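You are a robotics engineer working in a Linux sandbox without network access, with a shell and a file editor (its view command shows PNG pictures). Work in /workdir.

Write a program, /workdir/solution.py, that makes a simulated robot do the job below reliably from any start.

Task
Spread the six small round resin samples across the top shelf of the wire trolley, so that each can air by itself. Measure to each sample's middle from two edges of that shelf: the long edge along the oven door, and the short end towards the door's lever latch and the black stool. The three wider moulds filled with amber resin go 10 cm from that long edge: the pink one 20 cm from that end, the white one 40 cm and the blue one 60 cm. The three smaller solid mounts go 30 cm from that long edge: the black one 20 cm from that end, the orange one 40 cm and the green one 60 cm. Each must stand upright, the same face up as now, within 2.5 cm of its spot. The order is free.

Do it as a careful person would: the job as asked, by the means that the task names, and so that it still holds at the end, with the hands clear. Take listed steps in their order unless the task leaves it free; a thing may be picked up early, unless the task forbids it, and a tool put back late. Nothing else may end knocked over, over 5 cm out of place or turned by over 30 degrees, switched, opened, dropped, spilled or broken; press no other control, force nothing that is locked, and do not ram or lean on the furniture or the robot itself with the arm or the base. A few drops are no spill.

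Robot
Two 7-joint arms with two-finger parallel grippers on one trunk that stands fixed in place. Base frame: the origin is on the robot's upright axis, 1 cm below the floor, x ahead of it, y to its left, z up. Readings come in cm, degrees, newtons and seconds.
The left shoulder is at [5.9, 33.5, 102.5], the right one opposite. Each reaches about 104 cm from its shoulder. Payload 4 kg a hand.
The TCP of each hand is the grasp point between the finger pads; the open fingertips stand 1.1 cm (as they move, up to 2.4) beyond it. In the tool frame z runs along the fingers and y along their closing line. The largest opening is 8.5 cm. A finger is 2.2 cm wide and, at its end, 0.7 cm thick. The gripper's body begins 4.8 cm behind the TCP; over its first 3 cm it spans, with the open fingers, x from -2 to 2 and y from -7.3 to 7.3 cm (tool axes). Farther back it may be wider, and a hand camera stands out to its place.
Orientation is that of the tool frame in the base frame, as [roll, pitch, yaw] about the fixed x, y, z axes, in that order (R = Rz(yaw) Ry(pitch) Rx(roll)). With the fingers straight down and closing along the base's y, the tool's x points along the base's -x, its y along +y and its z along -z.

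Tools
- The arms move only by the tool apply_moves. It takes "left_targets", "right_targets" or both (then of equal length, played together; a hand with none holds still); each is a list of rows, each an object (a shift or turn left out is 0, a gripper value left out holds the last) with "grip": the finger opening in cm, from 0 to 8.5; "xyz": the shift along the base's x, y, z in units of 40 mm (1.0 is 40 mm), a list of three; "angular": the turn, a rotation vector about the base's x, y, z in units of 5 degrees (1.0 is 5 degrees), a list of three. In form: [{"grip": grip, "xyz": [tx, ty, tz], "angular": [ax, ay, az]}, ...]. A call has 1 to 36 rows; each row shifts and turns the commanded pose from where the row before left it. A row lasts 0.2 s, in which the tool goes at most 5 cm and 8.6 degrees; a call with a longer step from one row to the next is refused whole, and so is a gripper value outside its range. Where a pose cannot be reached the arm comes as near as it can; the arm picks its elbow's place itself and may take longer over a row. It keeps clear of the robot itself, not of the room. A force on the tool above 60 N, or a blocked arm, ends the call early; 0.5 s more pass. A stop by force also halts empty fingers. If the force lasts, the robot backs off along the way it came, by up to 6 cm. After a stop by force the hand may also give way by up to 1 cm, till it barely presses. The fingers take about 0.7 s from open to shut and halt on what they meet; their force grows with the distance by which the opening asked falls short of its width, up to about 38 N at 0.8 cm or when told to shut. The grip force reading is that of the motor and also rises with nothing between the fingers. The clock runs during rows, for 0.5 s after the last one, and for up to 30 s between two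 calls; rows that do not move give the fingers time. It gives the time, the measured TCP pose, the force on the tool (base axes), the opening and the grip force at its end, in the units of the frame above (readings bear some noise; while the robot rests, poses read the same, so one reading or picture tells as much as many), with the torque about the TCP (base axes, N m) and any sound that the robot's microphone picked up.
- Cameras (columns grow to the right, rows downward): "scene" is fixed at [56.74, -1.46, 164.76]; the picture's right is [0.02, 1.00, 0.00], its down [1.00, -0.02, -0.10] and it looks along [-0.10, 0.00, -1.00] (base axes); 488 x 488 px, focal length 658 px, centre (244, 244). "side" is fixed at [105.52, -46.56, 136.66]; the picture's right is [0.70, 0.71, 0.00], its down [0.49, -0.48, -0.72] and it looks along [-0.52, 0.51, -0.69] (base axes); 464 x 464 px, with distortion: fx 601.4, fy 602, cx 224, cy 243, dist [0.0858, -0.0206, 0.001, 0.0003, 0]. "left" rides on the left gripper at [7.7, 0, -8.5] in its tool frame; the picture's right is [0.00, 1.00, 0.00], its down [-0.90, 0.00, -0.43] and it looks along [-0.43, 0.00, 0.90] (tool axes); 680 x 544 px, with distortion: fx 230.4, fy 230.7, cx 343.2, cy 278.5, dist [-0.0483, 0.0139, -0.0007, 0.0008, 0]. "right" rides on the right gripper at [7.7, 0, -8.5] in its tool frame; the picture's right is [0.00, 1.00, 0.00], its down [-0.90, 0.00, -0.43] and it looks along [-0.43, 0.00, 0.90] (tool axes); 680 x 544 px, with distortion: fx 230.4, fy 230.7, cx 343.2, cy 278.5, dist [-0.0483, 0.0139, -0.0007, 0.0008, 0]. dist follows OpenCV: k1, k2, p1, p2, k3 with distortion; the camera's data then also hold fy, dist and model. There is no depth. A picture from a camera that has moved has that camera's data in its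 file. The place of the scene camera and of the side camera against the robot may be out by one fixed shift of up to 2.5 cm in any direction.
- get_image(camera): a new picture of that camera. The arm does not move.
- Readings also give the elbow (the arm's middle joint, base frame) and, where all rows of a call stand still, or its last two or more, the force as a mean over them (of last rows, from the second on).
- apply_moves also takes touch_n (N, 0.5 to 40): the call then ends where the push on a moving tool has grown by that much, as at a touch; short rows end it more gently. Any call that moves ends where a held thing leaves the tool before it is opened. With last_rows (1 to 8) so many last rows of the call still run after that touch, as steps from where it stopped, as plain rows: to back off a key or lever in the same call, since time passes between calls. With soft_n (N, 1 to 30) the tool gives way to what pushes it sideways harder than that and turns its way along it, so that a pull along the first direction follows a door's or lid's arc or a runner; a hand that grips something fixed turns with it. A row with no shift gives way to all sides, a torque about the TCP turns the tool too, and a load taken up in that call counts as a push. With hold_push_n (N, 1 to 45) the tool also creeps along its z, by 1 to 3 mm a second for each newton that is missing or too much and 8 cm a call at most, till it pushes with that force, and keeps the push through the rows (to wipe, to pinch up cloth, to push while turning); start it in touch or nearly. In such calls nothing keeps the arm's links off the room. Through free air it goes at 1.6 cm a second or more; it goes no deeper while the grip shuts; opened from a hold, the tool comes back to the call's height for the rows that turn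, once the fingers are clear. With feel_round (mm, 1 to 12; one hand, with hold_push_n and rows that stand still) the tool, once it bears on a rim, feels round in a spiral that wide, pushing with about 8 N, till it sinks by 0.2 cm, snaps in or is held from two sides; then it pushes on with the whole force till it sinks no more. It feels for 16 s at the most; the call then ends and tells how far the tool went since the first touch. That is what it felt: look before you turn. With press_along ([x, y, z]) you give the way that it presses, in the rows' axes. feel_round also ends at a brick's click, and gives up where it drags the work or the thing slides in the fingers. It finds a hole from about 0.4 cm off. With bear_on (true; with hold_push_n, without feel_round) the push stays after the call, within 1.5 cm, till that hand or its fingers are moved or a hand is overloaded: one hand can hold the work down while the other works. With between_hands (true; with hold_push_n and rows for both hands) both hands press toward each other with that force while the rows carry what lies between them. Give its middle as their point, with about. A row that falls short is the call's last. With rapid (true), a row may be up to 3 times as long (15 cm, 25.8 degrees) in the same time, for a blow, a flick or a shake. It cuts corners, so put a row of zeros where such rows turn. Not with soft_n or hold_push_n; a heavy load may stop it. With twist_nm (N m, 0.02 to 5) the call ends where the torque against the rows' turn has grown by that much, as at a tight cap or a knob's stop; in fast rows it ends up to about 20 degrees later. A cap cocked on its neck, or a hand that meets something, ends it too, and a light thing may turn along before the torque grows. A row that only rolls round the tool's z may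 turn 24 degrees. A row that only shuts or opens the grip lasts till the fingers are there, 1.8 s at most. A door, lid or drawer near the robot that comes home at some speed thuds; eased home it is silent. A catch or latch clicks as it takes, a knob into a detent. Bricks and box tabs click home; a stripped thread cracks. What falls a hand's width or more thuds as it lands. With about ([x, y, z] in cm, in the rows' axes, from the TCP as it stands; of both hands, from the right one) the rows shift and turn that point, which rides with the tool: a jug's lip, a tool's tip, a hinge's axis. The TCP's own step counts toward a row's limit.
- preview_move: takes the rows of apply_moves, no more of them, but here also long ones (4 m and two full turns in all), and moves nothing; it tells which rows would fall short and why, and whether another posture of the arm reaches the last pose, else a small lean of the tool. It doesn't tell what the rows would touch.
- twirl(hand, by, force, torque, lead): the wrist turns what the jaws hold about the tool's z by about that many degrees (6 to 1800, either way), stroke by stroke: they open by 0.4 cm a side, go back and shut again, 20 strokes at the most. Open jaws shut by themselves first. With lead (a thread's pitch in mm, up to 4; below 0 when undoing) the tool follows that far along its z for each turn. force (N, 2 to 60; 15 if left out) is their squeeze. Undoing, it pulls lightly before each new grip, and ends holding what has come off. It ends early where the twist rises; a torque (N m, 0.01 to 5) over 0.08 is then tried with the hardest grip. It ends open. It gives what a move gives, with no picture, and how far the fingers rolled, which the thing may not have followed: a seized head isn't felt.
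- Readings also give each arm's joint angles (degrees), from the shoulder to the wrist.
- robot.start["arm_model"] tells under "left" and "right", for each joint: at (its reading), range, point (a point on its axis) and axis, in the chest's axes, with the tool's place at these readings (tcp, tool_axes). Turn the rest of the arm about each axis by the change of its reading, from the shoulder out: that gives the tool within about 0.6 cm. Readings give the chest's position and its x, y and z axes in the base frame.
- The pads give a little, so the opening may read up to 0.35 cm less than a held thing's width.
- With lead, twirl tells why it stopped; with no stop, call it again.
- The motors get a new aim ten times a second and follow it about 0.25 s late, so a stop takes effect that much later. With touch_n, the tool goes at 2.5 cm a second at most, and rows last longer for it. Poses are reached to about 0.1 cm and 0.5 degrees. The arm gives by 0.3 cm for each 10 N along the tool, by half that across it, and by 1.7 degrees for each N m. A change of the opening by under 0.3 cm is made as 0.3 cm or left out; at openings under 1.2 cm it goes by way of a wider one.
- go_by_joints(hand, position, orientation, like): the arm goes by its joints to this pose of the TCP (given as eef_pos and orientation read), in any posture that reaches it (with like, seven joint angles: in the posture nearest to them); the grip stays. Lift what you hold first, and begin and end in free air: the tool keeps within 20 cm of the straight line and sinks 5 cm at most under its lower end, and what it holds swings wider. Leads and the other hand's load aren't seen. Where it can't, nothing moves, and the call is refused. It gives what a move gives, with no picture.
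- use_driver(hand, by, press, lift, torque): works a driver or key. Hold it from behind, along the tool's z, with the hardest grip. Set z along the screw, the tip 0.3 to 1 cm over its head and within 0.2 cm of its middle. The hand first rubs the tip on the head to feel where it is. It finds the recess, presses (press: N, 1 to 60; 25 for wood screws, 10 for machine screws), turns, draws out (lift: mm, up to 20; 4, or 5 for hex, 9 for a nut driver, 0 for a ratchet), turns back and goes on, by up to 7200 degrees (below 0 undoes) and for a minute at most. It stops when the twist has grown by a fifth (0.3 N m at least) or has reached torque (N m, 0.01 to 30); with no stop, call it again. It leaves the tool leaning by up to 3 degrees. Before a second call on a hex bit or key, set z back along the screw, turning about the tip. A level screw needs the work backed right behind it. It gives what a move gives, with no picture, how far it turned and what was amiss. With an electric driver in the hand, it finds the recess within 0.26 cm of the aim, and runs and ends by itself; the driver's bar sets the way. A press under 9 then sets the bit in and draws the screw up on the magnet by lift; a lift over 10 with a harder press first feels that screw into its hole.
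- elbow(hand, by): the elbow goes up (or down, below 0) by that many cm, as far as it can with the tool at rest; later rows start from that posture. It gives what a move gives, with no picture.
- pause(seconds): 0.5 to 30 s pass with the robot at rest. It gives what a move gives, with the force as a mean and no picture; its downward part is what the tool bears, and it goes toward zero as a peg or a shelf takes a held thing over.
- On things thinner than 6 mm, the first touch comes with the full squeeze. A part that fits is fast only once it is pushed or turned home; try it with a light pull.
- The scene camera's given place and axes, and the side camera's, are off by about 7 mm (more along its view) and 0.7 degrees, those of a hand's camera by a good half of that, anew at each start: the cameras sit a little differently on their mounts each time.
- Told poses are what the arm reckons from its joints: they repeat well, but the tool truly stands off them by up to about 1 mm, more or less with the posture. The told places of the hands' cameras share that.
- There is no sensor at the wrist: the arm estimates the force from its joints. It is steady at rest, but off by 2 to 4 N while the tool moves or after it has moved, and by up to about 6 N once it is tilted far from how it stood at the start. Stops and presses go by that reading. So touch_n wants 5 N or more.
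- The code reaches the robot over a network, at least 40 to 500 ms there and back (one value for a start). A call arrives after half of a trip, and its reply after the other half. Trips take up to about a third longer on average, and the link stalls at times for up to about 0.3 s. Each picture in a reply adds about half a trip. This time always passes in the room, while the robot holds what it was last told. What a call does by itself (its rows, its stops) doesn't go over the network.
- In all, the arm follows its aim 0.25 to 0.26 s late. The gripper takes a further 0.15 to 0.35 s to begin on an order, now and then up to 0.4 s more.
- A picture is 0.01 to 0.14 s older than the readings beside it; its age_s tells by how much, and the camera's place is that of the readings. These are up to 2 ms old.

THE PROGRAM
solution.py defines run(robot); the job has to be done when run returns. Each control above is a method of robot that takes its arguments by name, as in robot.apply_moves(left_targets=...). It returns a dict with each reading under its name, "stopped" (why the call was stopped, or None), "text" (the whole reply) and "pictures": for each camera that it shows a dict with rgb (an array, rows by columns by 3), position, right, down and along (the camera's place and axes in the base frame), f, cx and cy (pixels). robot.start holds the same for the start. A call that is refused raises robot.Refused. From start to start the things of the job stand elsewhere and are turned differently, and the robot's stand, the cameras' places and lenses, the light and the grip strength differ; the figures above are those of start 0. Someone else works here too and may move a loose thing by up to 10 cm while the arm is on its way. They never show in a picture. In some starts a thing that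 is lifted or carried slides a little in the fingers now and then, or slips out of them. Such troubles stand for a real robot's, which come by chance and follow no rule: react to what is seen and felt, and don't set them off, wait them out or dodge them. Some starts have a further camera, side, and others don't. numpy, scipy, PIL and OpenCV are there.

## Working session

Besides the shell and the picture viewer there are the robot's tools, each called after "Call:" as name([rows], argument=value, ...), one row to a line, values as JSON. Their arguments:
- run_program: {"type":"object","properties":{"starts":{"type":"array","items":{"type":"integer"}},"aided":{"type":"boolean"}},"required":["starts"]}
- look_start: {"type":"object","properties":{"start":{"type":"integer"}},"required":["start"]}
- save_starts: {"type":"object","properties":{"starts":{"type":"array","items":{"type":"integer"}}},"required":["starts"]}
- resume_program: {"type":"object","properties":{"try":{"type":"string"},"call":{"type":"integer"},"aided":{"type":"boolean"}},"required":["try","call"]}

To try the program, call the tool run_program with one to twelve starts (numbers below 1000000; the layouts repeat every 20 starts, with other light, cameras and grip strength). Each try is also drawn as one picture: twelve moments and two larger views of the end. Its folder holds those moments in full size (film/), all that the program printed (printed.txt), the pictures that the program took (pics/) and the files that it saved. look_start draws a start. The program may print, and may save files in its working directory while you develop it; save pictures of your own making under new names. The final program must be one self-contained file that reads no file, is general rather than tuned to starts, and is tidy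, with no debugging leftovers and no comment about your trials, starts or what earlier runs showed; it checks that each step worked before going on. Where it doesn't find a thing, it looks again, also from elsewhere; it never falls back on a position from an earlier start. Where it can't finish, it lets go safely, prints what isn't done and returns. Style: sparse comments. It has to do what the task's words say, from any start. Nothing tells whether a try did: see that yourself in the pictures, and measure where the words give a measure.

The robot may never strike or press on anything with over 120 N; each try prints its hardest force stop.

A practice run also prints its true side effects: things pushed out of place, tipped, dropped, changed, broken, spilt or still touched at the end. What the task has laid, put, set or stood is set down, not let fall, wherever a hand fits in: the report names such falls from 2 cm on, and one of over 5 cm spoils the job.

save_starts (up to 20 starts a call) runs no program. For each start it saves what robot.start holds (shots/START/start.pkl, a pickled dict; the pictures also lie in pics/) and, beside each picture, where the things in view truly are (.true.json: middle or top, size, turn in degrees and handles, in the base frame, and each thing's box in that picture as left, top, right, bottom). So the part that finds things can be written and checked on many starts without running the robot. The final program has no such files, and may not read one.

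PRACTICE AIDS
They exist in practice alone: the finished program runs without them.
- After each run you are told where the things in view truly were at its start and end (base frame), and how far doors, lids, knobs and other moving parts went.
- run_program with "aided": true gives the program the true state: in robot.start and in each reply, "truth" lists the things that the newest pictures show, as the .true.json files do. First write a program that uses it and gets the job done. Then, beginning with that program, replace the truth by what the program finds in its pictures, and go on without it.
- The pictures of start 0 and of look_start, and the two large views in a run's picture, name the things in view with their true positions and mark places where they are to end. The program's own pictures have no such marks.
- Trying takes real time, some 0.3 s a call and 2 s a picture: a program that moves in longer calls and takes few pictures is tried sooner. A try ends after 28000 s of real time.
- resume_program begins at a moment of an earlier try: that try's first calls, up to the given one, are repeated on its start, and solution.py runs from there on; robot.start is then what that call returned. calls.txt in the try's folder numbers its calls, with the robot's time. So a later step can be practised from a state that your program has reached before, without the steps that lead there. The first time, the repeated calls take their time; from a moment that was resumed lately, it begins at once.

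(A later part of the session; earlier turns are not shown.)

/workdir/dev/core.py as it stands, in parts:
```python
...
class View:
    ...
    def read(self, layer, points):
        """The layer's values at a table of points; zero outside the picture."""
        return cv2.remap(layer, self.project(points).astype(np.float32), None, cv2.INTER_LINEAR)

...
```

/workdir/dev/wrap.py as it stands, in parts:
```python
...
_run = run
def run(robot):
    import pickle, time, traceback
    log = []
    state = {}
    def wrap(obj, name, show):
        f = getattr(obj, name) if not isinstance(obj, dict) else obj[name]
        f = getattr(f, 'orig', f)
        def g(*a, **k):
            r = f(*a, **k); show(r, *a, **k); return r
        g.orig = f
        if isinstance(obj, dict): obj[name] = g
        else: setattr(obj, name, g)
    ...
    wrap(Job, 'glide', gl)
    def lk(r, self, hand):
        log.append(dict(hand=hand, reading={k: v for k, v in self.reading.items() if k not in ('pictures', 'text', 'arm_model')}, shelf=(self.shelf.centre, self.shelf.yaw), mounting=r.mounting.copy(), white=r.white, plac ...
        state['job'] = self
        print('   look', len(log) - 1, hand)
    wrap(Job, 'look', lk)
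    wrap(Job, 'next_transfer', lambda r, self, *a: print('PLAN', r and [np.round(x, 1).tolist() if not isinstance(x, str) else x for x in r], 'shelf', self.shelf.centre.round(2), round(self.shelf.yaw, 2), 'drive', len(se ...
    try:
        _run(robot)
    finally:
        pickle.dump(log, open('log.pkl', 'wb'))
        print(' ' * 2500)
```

View /workdir/runs/006_start0/film.png

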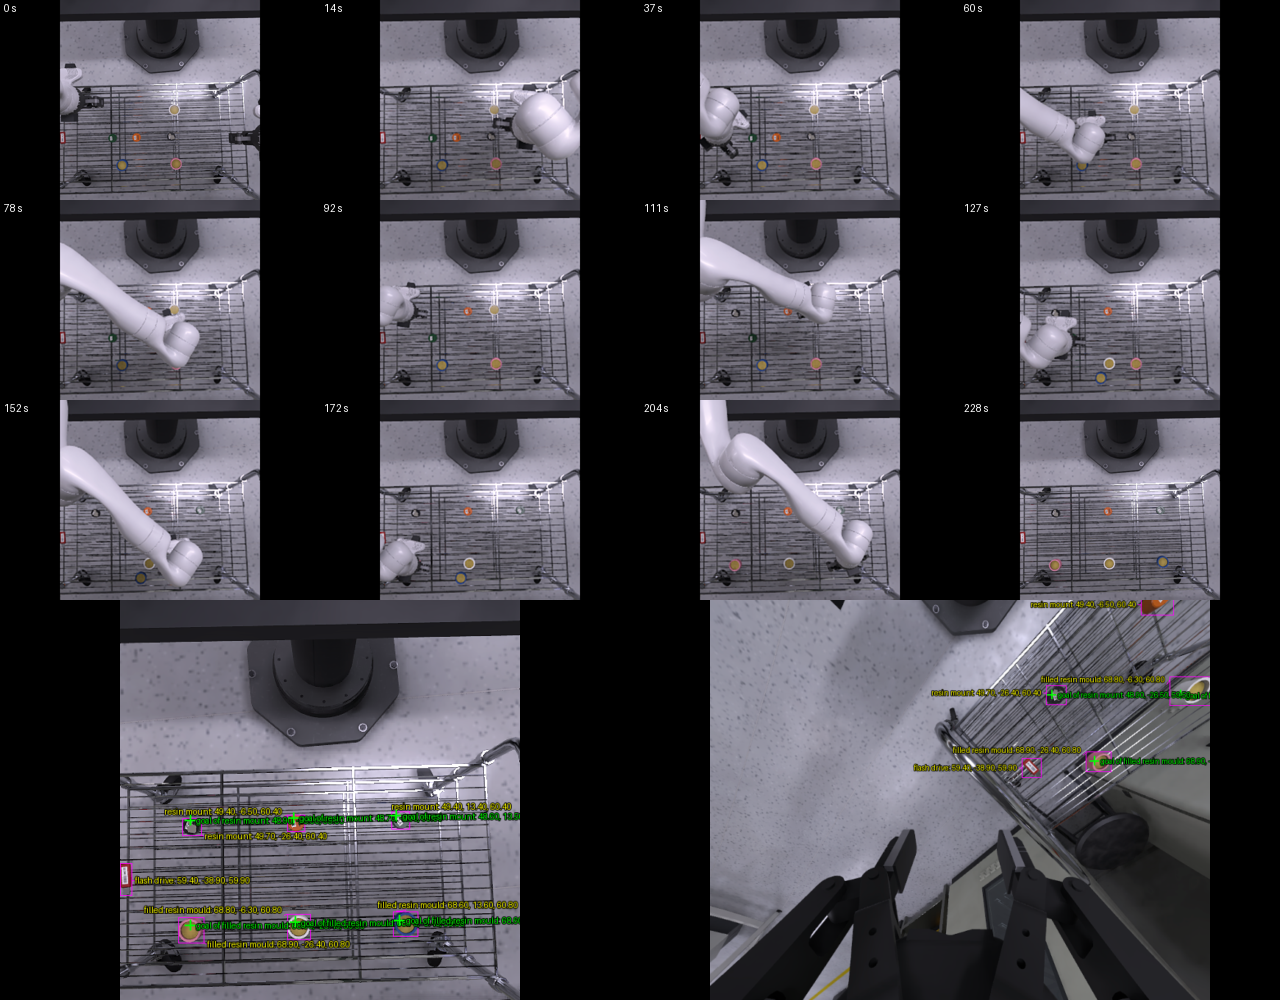

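```bash
cd /workdir && ls runs/006_start0 runs/006_start0/film; cut -c1-200 runs/006_start0/printed.txt | head -230
```

```text
runs/006_start0:
calls.txt
film
film.png
log.pkl
pics
printed.txt
solution.py

runs/006_start0/film:
00_0s.png
01_14s.png
02_37s.png
03_60s.png
04_78s.png
05_92s.png
06_111s.png
07_127s.png
08_152s.png
09_172s.png
10_204s.png
11_228s.png
   glide right t 8.2 [-11.18 -16.39  31.02] err 0.03 F [-1.1, -0.4, 0.4] gap 8.52 0.0 j [-21, 34, -48, 101, 29, 58, 142] ez 137.61 
   glide left t 14.4 [-3.96 16.98 30.96] err 0.06 F [-0.7, 0.4, -1.2] gap 8.52 0.1 j [3, 48, -47, 75, 35, 72, 135] ez 130.92 
   look 0 left
   settle 1 [59.04 -8.2  59.59] 0.59 [2.46 2.62 2.92] [ 0.   -0.    0.    0.26  0.35  0.16] [ 0.   -0.    0.    0.26  0.35  0.16]
   glide left t 18.9 [1.000e-02 1.899e+01 1.800e+01] err 0.02 F [-2.3, 1.0, 1.6] gap 8.52 0.1 j [19, 51, -22, 91, 54, 45, 75] ez 129.3 
   look 1 left
   glide left t 22.1 [-4.99 14.05 15.03] err 0.06 F [-0.9, 1.7, -0.3] gap 8.52 0.1 j [-3, 60, -39, 86, 21, 40, 70] ez 123.58 
   look 2 left
   glide left t 24.9 [-7.42 14.03 31.01] err 0.05 F [-1.9, 0.4, -0.9] gap 8.52 0.1 j [-7, 45, -47, 86, 14, 56, 69] ez 132.7 
   glide right t 32.1 [ -3.98 -17.08  30.89] err 0.13 F [-2.2, 0.0, 1.4] gap 8.52 0.1 j [-17, 42, -45, 86, 31, 65, 135] ez 134.3 
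   look 3 right
   settle 1 [59.13 -8.42 59.68] 0.27 [2.37 2.45 2.59] [-0.    0.    0.   -0.28 -0.03 -0.01] [-0.    0.    0.   -0.28 -0.03 -0.01]
   glide right t 36.7 [ -0.02 -18.95  18.03] err 0.06 F [-1.0, -0.9, 0.4] gap 8.52 0.0 j [5, 47, -17, 99, 53, 39, 72] ez 131.5 
   look 4 right
   glide right t 40.0 [ -4.97 -14.07  15.11] err 0.13 F [-0.9, -3.6, 0.8] gap 8.52 0.0 j [-22, 56, -37, 98, 19, 33, 72] ez 126.3 
   look 5 right
   settle 6 [59.22 -7.99 59.5 ] 0.45 [2.63 2.42 2.75] [0.16 0.13 0.1  0.24 0.37 0.3 ] [ 0.4   0.03  0.19 -0.24  0.06 -0.18]
   locate pink 6 [10.   11.48] 0.77
   locate white 6 [-9.97 11.51] 0.45
   locate blue 6 [10.   -8.52] 0.92
   locate black 6 [ 0.09 10.  ] 0.87
   locate orange 6 [ 0.03 -3.04] 0.71
   locate green 6 [  0.   -11.97] 0.85
PLAN [4.0, 'orange', 'right', 0, 2.8, 8.5, [-9.6, 1.6], 11.8, 5.1] shelf [59.22 -7.99 59.5 ] 0.45 drive 12
   glide right t 54.8 [-0.02 -3.    9.55] err 0.12 F [-0.2, 0.8, 0.0] gap 8.52 0.1 j [1, 70, -44, 76, 52, 55, 127] ez 117.61 
   look 6 right
   locate orange 1 [-0.02 -3.01] 1.00
   glide right t 57.2 [-0.   -3.03  4.53] err 0.03 F [-1.1, -1.1, 2.2] gap 8.52 0.1 j [2, 74, -41, 76, 55, 50, 125] ez 114.49 
   look 7 right
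   locate orange 1 [ 0.08 -3.01] 1.00
   glide right t 60.0 [ 0.07 -3.04  2.67] err 0.04 F [-1.4, -2.3, 1.3] gap 8.52 0.0 j [3, 76, -40, 74, 55, 49, 125] ez 113.22 
   look 8 right
   locate orange 1 [ 0.03 -3.02] 1.00
   glide right t 63.9 [ 0.07 -2.98  4.22] err 0.08 F [-0.8, -0.8, -0.9] gap 3.12 22.8 j [3, 74, -40, 75, 55, 50, 125] ez 114.3 
   glide right t 65.8 [-9.64  1.59  4.26] err 0.11 F [-0.9, -1.2, 0.5] gap 3.12 21.9 j [9, 69, -38, 91, 60, 42, 115] ez 117.6 
   glide right t 69.3 [-9.67  1.63  2.68] err 0.22 F [-1.3, -1.3, 2.1] gap 3.12 22.3 j [10, 71, -37, 90, 61, 41, 115] ez 116.5 STOP stopped in row 14 (right hand): the force on the tool changed by as 
   glide right t 72.6 [-9.72  1.53  8.98] err 0.11 F [-0.3, 0.3, 1.0] gap 5.11 0.2 j [7, 65, -42, 92, 56, 46, 118] ez 120.82 
   look 9 right
   locate orange 1 [-9.71  1.51] 1.00
PLAN [4.0, 'black', 'right', 0, 13.7, 8.5, [-9.6, -18.4], -10.8, 5.1] shelf [59.26 -7.9  59.5 ] 0.48 drive 12
   glide right t 76.2 [ 0.15 10.    9.64] err 0.06 F [-0.7, -1.3, -0.2] gap 5.11 0.0 j [16, 75, -45, 58, 50, 64, 135] ez 113.7 
   look 10 right
   locate black 1 [ 0.03 10.07] 0.93
   glide right t 80.9 [-0.04 10.11  4.47] err 0.11 F [-0.7, 0.7, 1.8] gap 8.52 0.1 j [17, 80, -43, 58, 51, 59, 134] ez 110.61 
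   look 11 right
   locate black 1 [-1.000e-02  1.011e+01] 0.91
   glide right t 83.6 [-0.09 10.05  2.58] err 0.12 F [-0.3, -1.2, 1.3] gap 8.52 0.0 j [17, 81, -42, 57, 52, 58, 134] ez 109.29 
   look 12 right
   locate black 1 [-0.04 10.04] 0.97
   glide right t 87.7 [-0.05 10.05  4.04] err 0.06 F [-0.2, -1.4, -1.8] gap 3.19 22.7 j [17, 80, -43, 58, 51, 59, 134] ez 110.42 
   glide right t 91.7 [ -9.65 -18.4    4.19] err 0.04 F [0.0, 0.2, 0.9] gap 3.19 22.7 j [-10, 63, -28, 106, 62, 28, 107] ez 121.88 
   glide right t 95.3 [ -9.62 -18.32   2.63] err 0.26 F [-1.3, -1.2, 3.0] gap 3.19 22.2 j [-9, 65, -27, 105, 64, 27, 106] ez 120.8 STOP stopped in row 14 (right hand): the force on the tool changed by
   glide right t 98.6 [ -9.64 -18.39   9.06] err 0.09 F [-1.3, 0.1, -0.9] gap 5.16 0.1 j [-14, 58, -34, 107, 57, 34, 112] ez 125.19 
   look 13 right
   locate black 1 [ -9.52 -18.32] 0.85
PLAN [4.0, 'white', 'right', 0, 20.5, 8.5, [9.6, 1.6], 3.4, 6.2] shelf [59.25 -7.97 59.5 ] 0.5 drive 12
   glide right t 102.3 [-10.04  11.45   9.45] err 0.12 F [-0.4, -1.3, -0.5] gap 5.16 0.1 j [18, 69, -44, 79, 53, 54, 125] ez 118.09 
   look 14 right
   locate white 1 [-9.94 11.5 ] 1.00
   glide right t 106.0 [-9.91 11.49  4.52] err 0.03 F [-1.9, -1.1, 1.3] gap 8.52 0.1 j [20, 73, -41, 78, 56, 49, 124] ez 115.0 
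   look 15 right
   locate white 1 [-9.92 11.52] 1.00
   glide right t 108.7 [-9.94 11.51  2.48] err 0.05 F [-1.9, -0.3, 1.4] gap 8.52 0.0 j [20, 75, -40, 78, 57, 48, 123] ez 113.59 
   look 16 right
   locate white 1 [-9.92 11.55] 1.00
   glide right t 112.6 [-9.92 11.52  3.93] err 0.05 F [-2.1, -0.8, -2.1] gap 3.89 21.8 j [20, 74, -40, 78, 56, 49, 123] ez 114.69 
   glide right t 115.8 [9.66 1.59 4.1 ] err 0.08 F [-1.9, 0.3, 0.6] gap 3.89 21.2 j [11, 84, -43, 41, 48, 66, 143] ez 106.91 
   glide right t 119.9 [9.67 1.62 2.56] err 0.28 F [-2.8, -0.2, 1.8] gap 3.89 21.3 j [11, 86, -43, 40, 48, 65, 143] ez 105.79 STOP stopped in row 15 (right hand): the force on the tool changed by as m
   glide right t 123.4 [9.67 1.54 9.06] err 0.10 F [-1.9, -0.3, -1.3] gap 6.17 0.1 j [10, 80, -44, 43, 46, 69, 143] ez 110.3 
   look 17 right
   locate white 1 [9.68 1.64] 1.00
PLAN [4.0, 'green', 'right', 0, -5.8, 8.5, [-9.6, 21.6], 27.2, 5.1] shelf [59.3  -8.02 59.5 ] 0.5 drive 12
   glide right t 126.9 [ -0.   -11.79   9.58] err 0.20 F [-2.4, 0.5, -0.3] gap 6.17 0.0 j [-7, 66, -40, 83, 50, 50, 125] ez 119.92 
   look 18 right
   locate green 1 [  0.04 -11.99] 0.99
   glide right t 131.6 [  0.06 -12.     4.52] err 0.03 F [-3.0, -1.0, 2.0] gap 8.52 0.0 j [-6, 71, -37, 82, 53, 46, 124] ez 116.51 
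   look 19 right
   locate green 1 [ 1.000e-02 -1.193e+01] 0.99
   glide right t 134.3 [ 1.000e-02 -1.189e+01  2.780e+00] err 0.14 F [-1.7, 0.1, 0.2] gap 8.52 0.0 j [-6, 73, -36, 82, 54, 44, 123] ez 115.38 
   look 20 right
   locate green 1 [ 1.000e-02 -1.198e+01] 0.99
   glide right t 138.3 [  0.02 -11.88   4.29] err 0.02 F [-1.8, -0.7, 0.8] gap 3.19 22.5 j [-6, 71, -37, 82, 53, 45, 123] ez 116.49 
   glide right t 142.6 [-9.66 21.54  4.13] err 0.07 F [-1.0, -0.8, 0.3] gap 3.19 22.1 j [30, 80, -44, 58, 53, 59, 133] ez 110.09 
   glide right t 146.1 [-9.66 21.56  2.74] err 0.16 F [0.3, -1.2, 2.1] gap 3.19 22.7 j [30, 82, -44, 58, 54, 58, 133] ez 109.2 STOP stopped in row 12 (right hand): the force on the tool changed by as 
   glide right t 149.4 [-9.69 21.59  9.02] err 0.05 F [-0.3, -1.1, 0.7] gap 5.16 0.2 j [30, 76, -46, 60, 51, 63, 134] ez 113.39 
   look 21 right
   locate green 1 [-9.56 21.4 ] 0.93
PLAN [14.0, 'pink', 'right', 10, 10.5, 8.5, [9.6, -18.4], -13.4, 6.2] shelf [59.27 -7.84 59.5 ] 0.45 drive 12
   glide right t 152.4 [ 9.82 11.42  9.6 ] err 0.09 F [-1.1, -1.6, 1.8] gap 5.16 0.0 j [19, 79, -43, 44, 53, 61, 138] ez 110.7 
   look 22 right
   locate pink 1 [10.01 11.55] 0.97
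   glide right t 156.1 [ 9.88 11.52  4.64] err 0.06 F [-0.7, 1.3, 0.5] gap 8.52 0.1 j [20, 84, -41, 42, 54, 58, 138] ez 107.51 
   look 23 right
   locate pink 1 [10.02 11.56] 1.00
   glide right t 158.8 [ 9.87 11.45  2.8 ] err 0.14 F [-1.6, -0.6, 1.4] gap 8.52 0.1 j [20, 85, -41, 42, 54, 56, 138] ez 106.3 
   look 24 right
   locate pink 1 [10.02 11.53] 1.00
   glide right t 163.1 [ 9.8  11.41  4.2 ] err 0.13 F [-1.7, -1.2, -1.4] gap 3.89 21.2 j [20, 84, -41, 43, 53, 56, 138] ez 107.39 
   glide right t 168.2 [  9.45 -18.43   4.25] err 0.10 F [-0.6, 0.1, -1.1] gap 3.84 19.8 j [-8, 72, -32, 74, 57, 41, 121] ez 115.6 
   glide right t 171.8 [  9.49 -18.37   2.85] err 0.26 F [-2.0, 0.4, 0.2] gap 3.84 20.1 j [-8, 74, -31, 73, 57, 40, 120] ez 114.69 STOP stopped in row 13 (right hand): the force on the tool changed by
   glide right t 175.0 [  9.49 -18.38   9.03] err 0.03 F [-0.7, 0.1, -1.5] gap 6.24 0.0 j [-9, 68, -34, 75, 54, 44, 123] ez 118.8 
   look 25 right
   locate pink 1 [  9.69 -18.48] 0.99
PLAN [36.4, 'blue', 'right', 18, -4.9, 8.5, [9.6, 21.6], 16.9, 6.2] shelf [59.3  -7.99 59.5 ] 0.53 drive 12
   glide right t 177.2 [ 9.71 -8.51  9.79] err 0.05 F [-0.8, -0.6, -1.3] gap 6.24 0.1 j [3, 65, -29, 80, 62, 36, 112] ez 120.6 
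   look 26 right
   locate blue 1 [  8.4  -10.12] 0.00
   locate blue 1 [14.89 -1.69] 0.97
The blue sample is not between the fingers; aiming again.
PLAN [36.7, 'blue', 'right', 18, -0.7, 8.5, [9.6, 21.6], 16.9, 6.2] shelf [59.29 -7.97 59.5 ] 0.49 drive 12
   glide right t 180.7 [14.57 -1.71  9.69] err 0.07 F [0.2, -0.2, -0.4] gap 8.52 0.1 j [8, 72, -34, 62, 58, 45, 124] ez 115.61 
   look 27 right
   locate blue 1 [14.92 -1.63] 0.88
   glide right t 183.0 [14.67 -1.55  4.79] err 0.11 F [0.5, 0.4, 0.2] gap 8.52 0.2 j [9, 77, -32, 60, 59, 41, 122] ez 112.32 
   look 28 right
   locate blue 1 [14.79 -1.65] 1.00
   glide right t 185.9 [14.37 -1.67  2.69] err 0.12 F [-1.4, 0.6, -0.4] gap 8.52 0.0 j [9, 79, -31, 60, 60, 40, 121] ez 111.09 
   look 29 right
   locate blue 1 [14.77 -1.69] 1.00
   glide right t 190.4 [14.41 -1.71  5.9 ] err 0.06 F [-0.9, 0.2, -2.0] gap 3.84 18.6 j [9, 76, -32, 61, 59, 42, 122] ez 113.38 
   glide right t 193.7 [ 9.31 21.49  5.9 ] err 0.07 F [-0.6, -0.8, 0.2] gap 3.84 18.7 j [30, 84, -38, 39, 56, 52, 135] ez 107.32 
   glide right t 200.2 [ 9.29 21.52  2.74] err 0.25 F [-2.0, -1.3, 1.7] gap 3.84 18.6 j [30, 87, -37, 37, 56, 50, 136] ez 104.99 STOP stopped in row 27 (right hand): the force on the tool changed by a
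   glide right t 203.6 [ 9.31 21.47  9.02] err 0.06 F [0.0, -1.3, -1.5] gap 6.12 0.1 j [29, 81, -38, 40, 54, 54, 136] ez 109.48 
   look 30 right
   locate blue 1 [ 9.6  21.44] 1.00
   glide right t 207.5 [-5.97 -5.99 24.03] err 0.04 F [-0.3, -0.3, -1.1] gap 6.12 0.1 j [0, 40, -38, 105, 52, 39, 114] ez 134.9 
   look 31 right
   glide right t 209.8 [ -4.03 -16.97  31.01] err 0.05 F [-0.9, -0.3, 0.2] gap 6.12 0.0 j [-17, 42, -46, 86, 32, 66, 134] ez 134.11 
   look 32 right
   glide left t 217.5 [-5.98  5.93 24.09] err 0.11 F [0.6, 0.9, -0.3] gap 8.52 0.2 j [16, 49, -41, 89, 52, 48, 119] ez 130.61 
   look 33 left
   glide left t 219.6 [-4.02 17.04 30.97] err 0.06 F [-1.9, 0.1, -0.3] gap 8.52 0.0 j [2, 48, -48, 76, 35, 71, 135] ez 131.31 
   look 34 left
   settle 4 [59.21 -8.   59.5 ] 0.47 [2.37 2.53 2.98] [ 0.4   0.03  0.19 -0.24  0.06 -0.18] [0.16 0.13 0.1  0.24 0.37 0.3 ]
   locate pink 4 [  9.62 -18.49] 0.57
   locate white 4 [9.74 1.6 ] 0.81
   locate blue 4 [ 9.65 21.45] 0.88
   locate black 4 [ -9.53 -18.34] 0.75
   locate orange 4 [-9.68  1.51] 0.94
   locate green 4 [-9.59 21.45] 0.68
All six samples stand at their spots.
                                                                                                                                                                                                        
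```

```bash
cd /workdir && cat shots/0/pics/*scene.true.json | tr -d ' \n' | cut -c1-1800; echo; head -20 runs/006_start11/calls.txt | cut -c1-200; grep -v "glide\|look " runs/006_start11/printed.txt | cut -c1-180 | head -70; grep glide runs/006_start11/printed.txt | head -8 | cut -c1-200
```

```text
{"time_s":0.0,"things":[{"name":"filledresinmould","centre":[69.1,3.6,60.8],"size":[4.2,4.1,2.6],"yaw":4.0,"tilt":0,"foot_top_z":[59.5,62.1],"box":[269,384,297,414]},{"name":"wiretrolleytopshelf","top":[59.2,-7.9,59.5],"size":[36.0,70.0],"yaw":0.0},{"name":"filledresinmould","centre":[49.1,3.5,60.8],"size":[4.2,4.1,2.6],"yaw":4.0,"tilt":0,"foot_top_z":[59.5,62.1],"box":[265,254,293,282]},{"name":"filledresinmould","centre":[69.2,-16.4,60.8],"size":[4.2,4.1,2.6],"yaw":4.0,"tilt":0,"foot_top_z":[59.5,62.1],"box":[137,388,167,418]},{"name":"resinmount","centre":[59.1,2.1,60.4],"size":[3.2,3.1,1.8],"yaw":4.0,"tilt":0,"foot_top_z":[59.5,61.3],"box":[261,323,282,344]},{"name":"resinmount","centre":[59.2,-10.9,60.4],"size":[3.2,3.1,1.8],"yaw":4.0,"tilt":0,"foot_top_z":[59.5,61.3],"box":[176,325,198,346]},{"name":"resinmount","centre":[59.2,-19.9,60.4],"size":[3.2,3.1,1.8],"yaw":4.0,"tilt":0,"foot_top_z":[59.5,61.3],"box":[118,327,140,348]},{"name":"flashdrive","centre":[59.4,-38.9,59.9],"size":[5.8,1.9,1.0],"yaw":4.0,"tilt":0,"foot_top_z":[59.5,60.4],"box":[0,321,14,360]}]}

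1 4.5 s apply_moves
2 19.2 s go_by_joints
3 20.5 s apply_moves
4 25.5 s go_by_joints
5 27.0 s apply_moves
6 27.2 s get_image
7 32.1 s apply_moves
8 32.3 s get_image
9 36.0 s apply_moves
10 36.2 s get_image
11 38.6 s apply_moves
12 42.7 s go_by_joints
13 47.4 s apply_moves
14 47.6 s get_image
15 52.0 s apply_moves
16 52.2 s get_image
17 55.1 s apply_moves
18 55.3 s get_image
19 69.0 s apply_moves
20 69.2 s get_image
   settle 1 [56.5  24.33 57.13] 1.9 [2.35 2.23 2.5 ] [ 0.    0.   -0.   -0.16  0.06  0.03] [ 0.    0.   -0.   -0.16  0.06  0.03]
   settle 1 [56.82 24.61 57.48] 1.43 [2.1  2.29 3.27] [-0.    0.    0.   -0.09 -0.1  -0.05] [-0.    0.    0.   -0.09 -0.1  -0.05]
   settle 6 [56.53 24.31 57.46] 1.7 [2.41 2.52 2.74] [ 0.01  0.17 -0.33 -0.22 -0.03  0.17] [-0.21 -0.24 -0.17 -0.04 -0.04 -0.27]
   locate pink 6 [10.02 11.46] 0.87
   locate white 6 [-10.02  11.52] 0.79
   locate blue 6 [10.02 -8.5 ] 0.90
   locate black 6 [ 0.09 10.  ] 0.85
   locate orange 6 [ 0.03 -3.02] 0.93
   locate green 6 [  0.06 -12.  ] 0.90
PLAN [14.0, 'orange', 'right', 10, 27.2, 8.5, [-9.6, 1.6], 35.3, 5.1] shelf [56.53 24.31 57.46] 1.7 drive 13
   locate orange 1 [ 0.   -3.05] 1.00
   locate orange 1 [ 0.01 -3.03] 1.00
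   locate orange 1 [-0.01 -3.01] 1.00
   locate orange 1 [-9.58  1.78] 0.99
PLAN [19.0, 'black', 'left', 0, 21.0, 8.5, [-9.6, -18.4], -13.8, 5.1] shelf [56.5  24.41 57.46] 1.71 drive 13
   locate black 1 [-0.01  9.98] 0.93
   locate black 1 [-0.06  9.99] 0.88
   locate black 1 [-0.06 10.08] 0.94
   locate black 1 [ -9.37 -18.55] 0.85
PLAN [4.0, 'white', 'left', 0, 22.9, 8.5, [9.6, 1.6], 13.1, 6.2] shelf [56.36 24.31 57.46] 1.64 drive 13
   locate white 1 [-9.93 11.5 ] 1.00
   locate white 1 [-9.96 11.55] 1.00
   locate white 1 [-9.88 11.53] 1.00
   locate white 1 [9.75 1.69] 1.00
PLAN [4.0, 'green', 'left', 0, -2.6, 8.5, [-9.6, 21.6], 36.7, 5.1] shelf [56.42 24.24 57.46] 1.65 drive 13
   locate green 1 [  0.06 -11.94] 0.89
   locate green 1 [ -0.02 -11.9 ] 0.96
   locate green 1 [ -0.02 -11.93] 0.98
   locate green 1 [-9.6  21.62] 0.88
PLAN [4.0, 'blue', 'left', 0, 4.1, 8.5, [9.6, 21.6], 32.1, 6.2] shelf [56.48 24.35 57.46] 1.74 drive 13
   locate blue 1 [10.04 -8.56] 1.00
   locate blue 1 [ 9.96 -8.54] 1.00
   locate blue 1 [ 9.95 -8.52] 1.00
   locate blue 1 [ 9.58 21.63] 1.00
PLAN [4.0, 'pink', 'left', 0, 22.4, 8.5, [9.6, -18.4], -4.2, 6.2] shelf [56.44 24.3  57.46] 1.67 drive 13
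   locate pink 1 [10.06 11.44] 0.96
   locate pink 1 [ 9.98 11.44] 1.00
   locate pink 1 [ 9.96 11.43] 1.00
   locate pink 1 [  9.63 -18.4 ] 0.99
   settle 4 [56.51 24.33 57.46] 1.7 [2.19 2.14 2.72] [ 0.01  0.17 -0.33 -0.22 -0.03  0.17] [-0.21 -0.24 -0.17 -0.04 -0.04 -0.27]
   locate pink 4 [  9.59 -18.43] 0.65
   locate white 4 [9.85 1.64] 0.80
   locate blue 4 [ 9.62 21.66] 0.74
   locate black 4 [ -9.4  -18.55] 0.83
   locate orange 4 [-9.59  1.85] 0.91
   locate green 4 [-9.65 21.66] 0.87
All six samples stand at their spots.
                                                                                                                                                                                    
   glide left t 4.5 [-13.24  25.68  31.01] err 0.02 F [-0.4, 1.0, -0.8] gap 8.53 0.0 j [-4, 26, 29, 110, -17, 48, -139] ez 140.1 
   glide right t 20.5 [-11.52 -19.48  30.97] err 0.04 F [-1.2, -2.1, -0.9] gap 8.53 0.1 j [41, 41, -4, 79, 3, 60, 134] ez 134.39 
   glide left t 27.0 [-4.02 17.03 30.94] err 0.07 F [-1.1, 2.4, -0.9] gap 8.53 0.1 j [-37, 39, -43, 95, 31, 58, 134] ez 135.41 
   glide left t 32.1 [-0.03 19.08 18.09] err 0.12 F [-1.2, 1.3, -2.1] gap 8.53 0.1 j [-9, 47, -12, 105, 56, 33, 66] ez 131.4 
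   glide left t 36.0 [-4.93 13.86 14.89] err 0.19 F [-0.4, 0.1, -1.4] gap 8.53 0.0 j [-43, 56, -36, 107, 22, 24, 70] ez 126.3 
   glide left t 38.6 [-7.48 14.1  31.07] err 0.09 F [-1.5, 0.3, -2.5] gap 8.53 0.1 j [-54, 38, -50, 107, 12, 44, 72] ez 136.11 
   glide right t 47.4 [ -4.01 -16.98  30.97] err 0.04 F [-0.1, -1.1, 0.9] gap 8.53 0.0 j [23, 58, -47, 58, 39, 79, 139] ez 125.29 
   glide right t 52.0 [  0.07 -19.01  18.12] err 0.14 F [-1.5, 1.2, -1.3] gap 8.53 0.1 j [32, 60, -26, 74, 54, 52, 82] ez 123.78 
```

```bash
cd /workdir/dev && python - <<'E'
s=open('wrap.py').read()
s=s.replace("""    try:
        _run(robot)
    finally:
""","""    replies = []
    class Proxy:
        start, Refused = robot.start, robot.Refused
        def __getattr__(self, name):
            f = getattr(robot, name)
            def g(**k):
                r = f(**k)
                replies.append((name, k, {a: b for a, b in r.items() if a not in ('pictures', 'arm_model')}))
                odd = {a: b for a, b in r.items() if a not in robot.start and a not in ('stopped', 'text', 'pictures', 'truth')}
                if odd and name != 'get_image': print('   EXTRA', len(replies), name, str(odd)[:200])
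                if r.get('stopped') and name == 'go_by_joints': print('JOINT STOP', r['stopped'])
                return r
            return g
    try:
        _run(Proxy())
    finally:
        pickle.dump((robot.start.get('truth'), replies), open('replies.pkl', 'wb'))
""")
s=s.replace("    import pickle, time, traceback\n","    import pickle, time, traceback\n    np.set_printoptions(suppress=True)\n")
open('wrap.py','w').write(s)
E
cat core.py wrap.py > ../solution.py
```

```text
(no output)
```

Call:
run_program(starts=[1,2,3,4,5,6,7,8,9,10,12,13], aided=true)

```text
start 1: the program ran to its end; ended at 265 s after 112 calls; force stops 0; side effects: none; picture: runs/007_start1/film.png
truly, at the start (base frame, cm): filled resin mould middle [70.3, 27.1, 60.5], turned -6.0 degrees; wire trolley top shelf top [58.6, 17.4, 59.2], turned -9.0 degrees; filled resin mould middle [50.5, 30.3, 60.5], turned -6.0 degrees; filled resin mould middle [67.1, 7.4, 60.5], turned -6.0 degrees; resin mount middle [60.2, 27.2, 60.1], turned -6.0 degrees; resin mount middle [58.1, 14.4, 60.1], turned -6.0 degrees; resin mount middle [56.6, 5.5, 60.1], turned -6.0 degrees; flash drive middle [53.6, -13.2, 59.7], turned -6.0 degrees
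truly, at the end (base frame, cm): filled resin mould middle [65.1, -2.3, 60.5], turned -31.0 degrees; wire trolley top shelf top [58.6, 17.4, 59.2], turned -9.0 degrees; filled resin mould middle [68.2, 17.4, 60.5], turned -17.0 degrees; filled resin mould middle [71.6, 37.1, 60.5], turned 21.0 degrees; resin mount middle [46.0, 0.7, 60.1], turned -39.0 degrees; resin mount middle [49.2, 20.6, 60.1], turned 3.0 degrees; resin mount middle [52.4, 40.1, 60.1], turned 31.0 degrees
truly, parts that move: bake oven door turns from 0 (shut) to 100 (open) degrees: 0 at the start, 0 to 0 on the way, 0 at the end

start 2: the program ran to its end; ended at 293 s after 145 calls; force stops 0; side effects: none; picture: runs/007_start2/film.png
truly, at the start (base frame, cm): filled resin mould middle [83.7, 14.0, 58.8], turned 2.0 degrees; wire trolley top shelf top [73.5, 2.7, 57.5], turned -1.0 degrees; filled resin mould middle [63.7, 14.3, 58.8], turned 2.0 degrees; filled resin mould middle [83.4, -6.0, 58.8], turned 2.0 degrees; resin mount middle [73.7, 12.7, 58.4], turned 2.0 degrees; resin mount middle [73.5, -0.3, 58.4], turned 2.0 degrees; resin mount middle [73.3, -9.3, 58.4], turned 2.0 degrees; flash drive middle [73.0, -28.3, 58.0], turned 2.0 degrees
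truly, at the end (base frame, cm): filled resin mould middle [82.9, -16.0, 58.8], turned -24.0 degrees; wire trolley top shelf top [73.5, 2.7, 57.5], turned -1.0 degrees; filled resin mould middle [83.3, 4.0, 58.8], turned -1.0 degrees; filled resin mould middle [83.6, 24.1, 58.8], turned 26.0 degrees; resin mount middle [63.5, -15.6, 58.4], turned -20.0 degrees; resin mount middle [64.0, 4.4, 58.4], turned 10.0 degrees; resin mount middle [64.2, 24.4, 58.4], turned 26.0 degrees
truly, parts that move: bake oven door turns from 0 (shut) to 100 (open) degrees: 0 at the start, 0 to 0 on the way, 0 at the end; bake oven door latch turns from 0 (shut) to 90 (open) degrees: 0 at the start, 0 to 0 on the way, 0 at the end

start 3: the program ran to its end; ended at 225 s after 112 calls; force stops 0; side effects: none; picture: runs/007_start3/film.png
truly, at the start (base frame, cm): filled resin mould middle [71.8, 8.9, 59.5], turned 0.0 degrees; wire trolley top shelf top [61.0, -1.9, 58.2], turned -4.0 degrees; filled resin mould middle [51.9, 10.3, 59.5], turned 0.0 degrees; filled resin mould middle [70.4, -11.0, 59.5], turned 0.0 degrees; resin mount middle [61.7, 8.1, 59.1], turned 0.0 degrees; resin mount middle [60.8, -4.8, 59.1], turned 0.0 degrees; resin mount middle [60.2, -13.8, 59.1], turned 0.0 degrees; flash drive middle [58.9, -32.8, 58.6], turned 0.0 degrees; wire trolley middle [61.0, -1.9, 45.2], turned -4.0 degrees
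truly, at the end (base frame, cm): filled resin mould middle [69.5, -20.9, 59.5], turned -22.0 degrees; wire trolley top shelf top [61.1, -1.8, 58.2], turned -4.0 degrees; filled resin mould middle [70.8, -0.9, 59.5], turned -18.0 degrees; filled resin mould middle [72.2, 19.0, 59.5], turned 22.0 degrees; resin mount middle [49.9, -19.6, 59.1], turned -20.0 degrees; resin mount middle [51.6, 0.4, 59.1], turned 9.0 degrees; resin mount middle [52.9, 20.4, 59.1], turned 29.0 degrees; flash drive middle [59.0, -32.8, 58.6], turned 0.0 degrees
truly, parts that move: bake oven door turns from 0 (shut) to 100 (open) degrees: 0 at the start, 0 to 0 on the way, 0 at the end

start 4: the program ran to its end; ended at 241 s after 117 calls; force stops 0; side effects: none; picture: runs/007_start4/film.png
truly, at the start (base frame, cm): filled resin mould middle [69.2, 26.9, 59.8], turned -2.0 degrees; wire trolley top shelf top [58.1, 16.5, 58.5], turned -6.0 degrees; filled resin mould middle [49.3, 28.9, 59.8], turned -2.0 degrees; filled resin mould middle [67.2, 7.0, 59.8], turned -2.0 degrees; resin mount middle [59.1, 26.4, 59.4], turned -2.0 degrees; resin mount middle [57.8, 13.5, 59.4], turned -2.0 degrees; resin mount middle [56.9, 4.5, 59.4], turned -2.0 degrees; flash drive middle [55.0, -14.4, 59.0], turned -2.0 degrees
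truly, at the end (base frame, cm): filled resin mould middle [65.7, -2.7, 59.8], turned -28.0 degrees; wire trolley top shelf top [58.1, 16.5, 58.5], turned -6.0 degrees; filled resin mould middle [67.5, 17.0, 59.8], turned -11.0 degrees; filled resin mould middle [70.0, 37.0, 59.8], turned 24.0 degrees; resin mount middle [46.5, -0.8, 59.4], turned -34.0 degrees; resin mount middle [48.9, 19.3, 59.4], turned 6.0 degrees; resin mount middle [50.8, 38.9, 59.4], turned 34.0 degrees
truly, parts that move: bake oven door turns from 0 (shut) to 100 (open) degrees: 0 at the start, 0 to 0 on the way, 0 at the end

start 5: the program ran to its end; ended at 218 s after 116 calls; force stops 0; side effects: none; picture: runs/007_start5/film.png
truly, at the start (base frame, cm): filled resin mould middle [72.8, 16.2, 60.4], turned 2.0 degrees; wire trolley top shelf top [62.4, 5.1, 59.1], turned -2.0 degrees; filled resin mould middle [52.8, 16.9, 60.4], turned 2.0 degrees; filled resin mould middle [72.1, -3.8, 60.4], turned 2.0 degrees; resin mount middle [62.8, 15.1, 60.0], turned 2.0 degrees; resin mount middle [62.3, 2.1, 60.0], turned 2.0 degrees; resin mount middle [62.0, -6.9, 60.0], turned 2.0 degrees; flash drive middle [61.4, -25.9, 59.6], turned 2.0 degrees
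truly, at the end (base frame, cm): filled resin mould middle [71.5, -13.7, 60.4], turned -19.0 degrees; wire trolley top shelf top [62.4, 5.1, 59.1], turned -2.0 degrees; filled resin mould middle [72.1, 6.5, 60.4], turned -2.0 degrees; filled resin mould middle [72.7, 26.2, 60.4], turned 25.0 degrees; resin mount middle [52.3, -12.9, 60.0], turned -8.0 degrees; resin mount middle [53.0, 7.1, 60.0], turned 10.0 degrees; resin mount middle [53.5, 26.8, 60.0], turned 30.0 degrees; flash drive middle [61.4, -25.9, 59.6], turned 2.0 degrees
truly, parts that move: bake oven door turns from 0 (shut) to 100 (open) degrees: 0 at the start, 0 to 0 on the way, 0 at the end; bake oven door latch turns from 0 (shut) to 90 (open) degrees: 0 at the start, 0 to 0 on the way, 0 at the end

start 6: the program ran to its end; ended at 238 s after 111 calls; force stops 0; side effects: none; picture: runs/007_start6/film.png
truly, at the start (base frame, cm): filled resin mould middle [66.7, 17.7, 60.3], turned 4.0 degrees; wire trolley top shelf top [56.9, 6.1, 59.0], turned 1.0 degrees; filled resin mould middle [46.7, 17.4, 60.3], turned 4.0 degrees; filled resin mould middle [67.0, -2.3, 60.3], turned 4.0 degrees; resin mount middle [56.7, 16.1, 59.9], turned 4.0 degrees; resin mount middle [56.9, 3.1, 59.9], turned 4.0 degrees; resin mount middle [57.1, -5.9, 59.9], turned 4.0 degrees; flash drive middle [57.3, -24.9, 59.5], turned 4.0 degrees; bake oven door latch middle [101.9, -10.9, 85.7], turned to 0.0 degrees (shut 0.0, open 90.0)
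truly, at the end (base frame, cm): filled resin mould middle [66.9, -12.3, 60.3], turned -18.0 degrees; wire trolley top shelf top [56.9, 6.1, 59.0], turned 1.0 degrees; filled resin mould middle [66.5, 7.7, 60.3], turned -13.0 degrees; filled resin mould middle [66.2, 27.7, 60.3], turned 30.0 degrees; resin mount middle [47.5, -12.5, 59.9], turned -13.0 degrees; resin mount middle [47.3, 7.7, 59.9], turned 13.0 degrees; resin mount middle [47.0, 27.6, 59.9], turned 31.0 degrees; flash drive middle [57.3, -24.9, 59.5], turned 4.0 degrees
truly, parts that move: bake oven door latch turns from 0 (shut) to 90 (open) degrees: 0 at the start, 0 to 0 on the way, 0 at the end; bake oven door turns from 0 (shut) to 100 (open) degrees: 0 at the start, 0 to 0 on the way, 0 at the end

start 7: the program ran to its end; ended at 216 s after 111 calls; force stops 0; side effects: none; picture: runs/007_start7/film.png
truly, at the start (base frame, cm): filled resin mould middle [73.2, 6.0, 60.2], turned 6.0 degrees; wire trolley top shelf top [63.7, -5.9, 58.9], turned 2.0 degrees; filled resin mould middle [53.2, 5.2, 60.2], turned 6.0 degrees; filled resin mould middle [74.0, -14.0, 60.2], turned 6.0 degrees; resin mount middle [63.3, 4.1, 59.8], turned 6.0 degrees; resin mount middle [63.8, -8.9, 59.8], turned 6.0 degrees; resin mount middle [64.2, -17.9, 59.8], turned 6.0 degrees; flash drive middle [65.0, -36.8, 59.4], turned 6.0 degrees
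truly, at the end (base frame, cm): filled resin mould middle [74.1, -23.7, 60.2], turned -16.0 degrees; wire trolley top shelf top [63.7, -5.9, 58.9], turned 2.0 degrees; filled resin mould middle [73.2, -3.8, 60.2], turned -9.0 degrees; filled resin mould middle [72.4, 16.2, 60.2], turned 27.0 degrees; resin mount middle [55.0, -24.5, 59.8], turned -17.0 degrees; resin mount middle [54.1, -4.5, 59.8], turned 13.0 degrees; resin mount middle [53.2, 15.5, 59.8], turned 36.0 degrees; flash drive middle [65.0, -36.8, 59.4], turned 6.0 degrees
truly, parts that move: bake oven door turns from 0 (shut) to 100 (open) degrees: 0 at the start, 0 to 0 on the way, 0 at the end; bake oven door latch turns from 0 (shut) to 90 (open) degrees: 0 at the start, 0 to 0 on the way, 0 at the end

start 8: the program ran to its end; ended at 241 s after 127 calls; force stops 0; side effects: none; picture: runs/007_start8/film.png
truly, at the start (base frame, cm): filled resin mould middle [67.6, 23.1, 60.6], turned 0.0 degrees; wire trolley top shelf top [56.8, 12.3, 59.3], turned -4.0 degrees; filled resin mould middle [47.7, 24.5, 60.6], turned 0.0 degrees; filled resin mould middle [66.2, 3.2, 60.6], turned 0.0 degrees; resin mount middle [57.5, 22.3, 60.2], turned 0.0 degrees; resin mount middle [56.6, 9.3, 60.2], turned 0.0 degrees; resin mount middle [56.0, 0.4, 60.2], turned 0.0 degrees; flash drive middle [54.7, -18.6, 59.8], turned 0.0 degrees
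truly, at the end (base frame, cm): filled resin mould middle [65.3, -6.8, 60.6], turned -26.0 degrees; wire trolley top shelf top [56.9, 12.3, 59.3], turned -4.0 degrees; filled resin mould middle [66.6, 13.2, 60.6], turned -7.0 degrees; filled resin mould middle [68.0, 33.2, 60.6], turned 32.0 degrees; resin mount middle [45.9, -5.4, 60.2], turned -32.0 degrees; resin mount middle [47.3, 14.7, 60.2], turned 7.0 degrees; resin mount middle [48.8, 34.5, 60.2], turned 35.0 degrees
truly, parts that move: bake oven door latch turns from 0 (shut) to 90 (open) degrees: 0 at the start, 0 to 0 on the way, 0 at the end; bake oven door turns from 0 (shut) to 100 (open) degrees: 0 at the start, 0 to 0 on the way, 0 at the end

start 9: the program ran to its end; ended at 234 s after 118 calls; force stops 0; side effects: none; picture: runs/007_start9/film.png
truly, at the start (base frame, cm): filled resin mould middle [74.8, 16.7, 60.6], turned -2.0 degrees; wire trolley top shelf top [63.7, 6.2, 59.3], turned -6.0 degrees; filled resin mould middle [54.9, 18.6, 60.6], turned -2.0 degrees; filled resin mould middle [72.8, -3.2, 60.6], turned -2.0 degrees; resin mount middle [64.7, 16.1, 60.2], turned -2.0 degrees; resin mount middle [63.4, 3.2, 60.2], turned -2.0 degrees; resin mount middle [62.6, -5.8, 60.2], turned -2.0 degrees; flash drive middle [60.7, -24.7, 59.8], turned -2.0 degrees
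truly, at the end (base frame, cm): filled resin mould middle [71.6, -12.9, 60.6], turned -23.0 degrees; wire trolley top shelf top [63.7, 6.2, 59.3], turned -6.0 degrees; filled resin mould middle [73.5, 7.1, 60.6], turned -7.0 degrees; filled resin mould middle [75.6, 26.9, 60.6], turned 21.0 degrees; resin mount middle [52.4, -11.1, 60.2], turned -29.0 degrees; resin mount middle [54.4, 8.8, 60.2], turned -9.0 degrees; resin mount middle [56.1, 28.7, 60.2], turned 27.0 degrees; flash drive middle [60.7, -24.7, 59.8], turned -2.0 degrees
truly, parts that move: bake oven door latch turns from 0 (shut) to 90 (open) degrees: 0 at the start, 0 to 0 on the way, 0 at the end; bake oven door turns from 0 (shut) to 100 (open) degrees: 0 at the start, 0 to 0 on the way, 0 at the end

start 10: the program ran to its end; ended at 226 s after 116 calls; force stops 0; side effects: none; picture: runs/007_start10/film.png
truly, at the start (base frame, cm): filled resin mould middle [70.7, 6.1, 60.1], turned -3.0 degrees; wire trolley top shelf top [59.5, -4.2, 58.8], turned -6.0 degrees; filled resin mould middle [50.8, 8.3, 60.1], turned -3.0 degrees; filled resin mould middle [68.6, -13.7, 60.1], turned -3.0 degrees; resin mount middle [60.6, 5.7, 59.7], turned -3.0 degrees; resin mount middle [59.2, -7.2, 59.7], turned -3.0 degrees; resin mount middle [58.2, -16.1, 59.7], turned -3.0 degrees; flash drive middle [56.2, -35.0, 59.3], turned -3.0 degrees
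truly, at the end (base frame, cm): filled resin mould middle [67.3, -23.5, 60.1], turned -25.0 degrees; wire trolley top shelf top [59.5, -4.2, 58.8], turned -6.0 degrees; filled resin mould middle [69.3, -3.5, 60.1], turned -20.0 degrees; filled resin mould middle [71.5, 16.2, 60.1], turned 20.0 degrees; resin mount middle [48.2, -21.3, 59.7], turned -25.0 degrees; resin mount middle [50.2, -1.6, 59.7], turned 8.0 degrees; resin mount middle [52.2, 18.2, 59.7], turned 28.0 degrees; flash drive middle [56.2, -35.0, 59.3], turned -3.0 degrees
truly, parts that move: bake oven door latch turns from 0 (shut) to 90 (open) degrees: 0 at the start, 0 to 0 on the way, 0 at the end; bake oven door turns from 0 (shut) to 100 (open) degrees: 0 at the start, 0 to 0 on the way, 0 at the end

start 12: the program ran to its end; ended at 249 s after 117 calls; force stops 0; side effects: none; picture: runs/007_start12/film.png
truly, at the start (base frame, cm): filled resin mould middle [55.8, 21.2, 60.4], turned 6.0 degrees; wire trolley top shelf top [46.4, 9.2, 59.1], turned 3.0 degrees; filled resin mould middle [35.9, 20.2, 60.4], turned 6.0 degrees; filled resin mould middle [56.8, 1.2, 60.4], turned 6.0 degrees; resin mount middle [45.9, 19.2, 60.0], turned 6.0 degrees; resin mount middle [46.6, 6.2, 60.0], turned 6.0 degrees; resin mount middle [47.0, -2.8, 60.0], turned 6.0 degrees; flash drive middle [48.0, -21.8, 59.6], turned 6.0 degrees
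truly, at the end (base frame, cm): filled resin mould middle [57.1, -8.5, 60.4], turned -15.0 degrees; wire trolley top shelf top [46.4, 9.2, 59.1], turned 3.0 degrees; filled resin mould middle [55.9, 11.2, 60.4], turned -13.0 degrees; filled resin mould middle [55.0, 31.4, 60.4], turned 37.0 degrees; resin mount middle [37.8, -9.6, 60.0], turned -16.0 degrees; resin mount middle [36.8, 10.4, 60.0], turned 17.0 degrees; resin mount middle [35.9, 30.4, 60.0], turned 35.0 degrees; flash drive middle [48.0, -21.8, 59.6], turned 6.0 degrees

start 13: the program ran to its end; ended at 223 s after 110 calls; force stops 0; side effects: none; picture: runs/007_start13/film.png
truly, at the start (base frame, cm): filled resin mould middle [70.7, 17.8, 59.0], turned 2.0 degrees; wire trolley top shelf top [60.5, 6.5, 57.7], turned -1.0 degrees; filled resin mould middle [50.7, 18.2, 59.0], turned 2.0 degrees; filled resin mould middle [70.3, -2.2, 59.0], turned 2.0 degrees; resin mount middle [60.7, 16.5, 58.6], turned 2.0 degrees; resin mount middle [60.4, 3.5, 58.6], turned 2.0 degrees; resin mount middle [60.2, -5.5, 58.6], turned 2.0 degrees; flash drive middle [59.9, -24.5, 58.2], turned 2.0 degrees
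truly, at the end (base frame, cm): filled resin mould middle [69.7, -11.9, 59.0], turned -20.0 degrees; wire trolley top shelf top [60.5, 6.5, 57.7], turned -1.0 degrees; filled resin mould middle [70.1, 7.9, 59.0], turned -1.0 degrees; filled resin mould middle [70.6, 27.9, 59.0], turned 26.0 degrees; resin mount middle [50.4, -11.6, 58.6], turned -15.0 degrees; resin mount middle [50.7, 8.4, 58.6], turned 11.0 degrees; resin mount middle [51.1, 28.2, 58.6], turned 31.0 degrees; flash drive middle [59.9, -24.5, 58.2], turned 2.0 degrees
truly, parts that move: bake oven door turns from 0 (shut) to 100 (open) degrees: 0 at the start, 0 to 0 on the way, 0 at the end; bake oven door latch turns from 0 (shut) to 90 (open) degrees: 0 at the start, 0 to 0 on the way, 0 at the end
```

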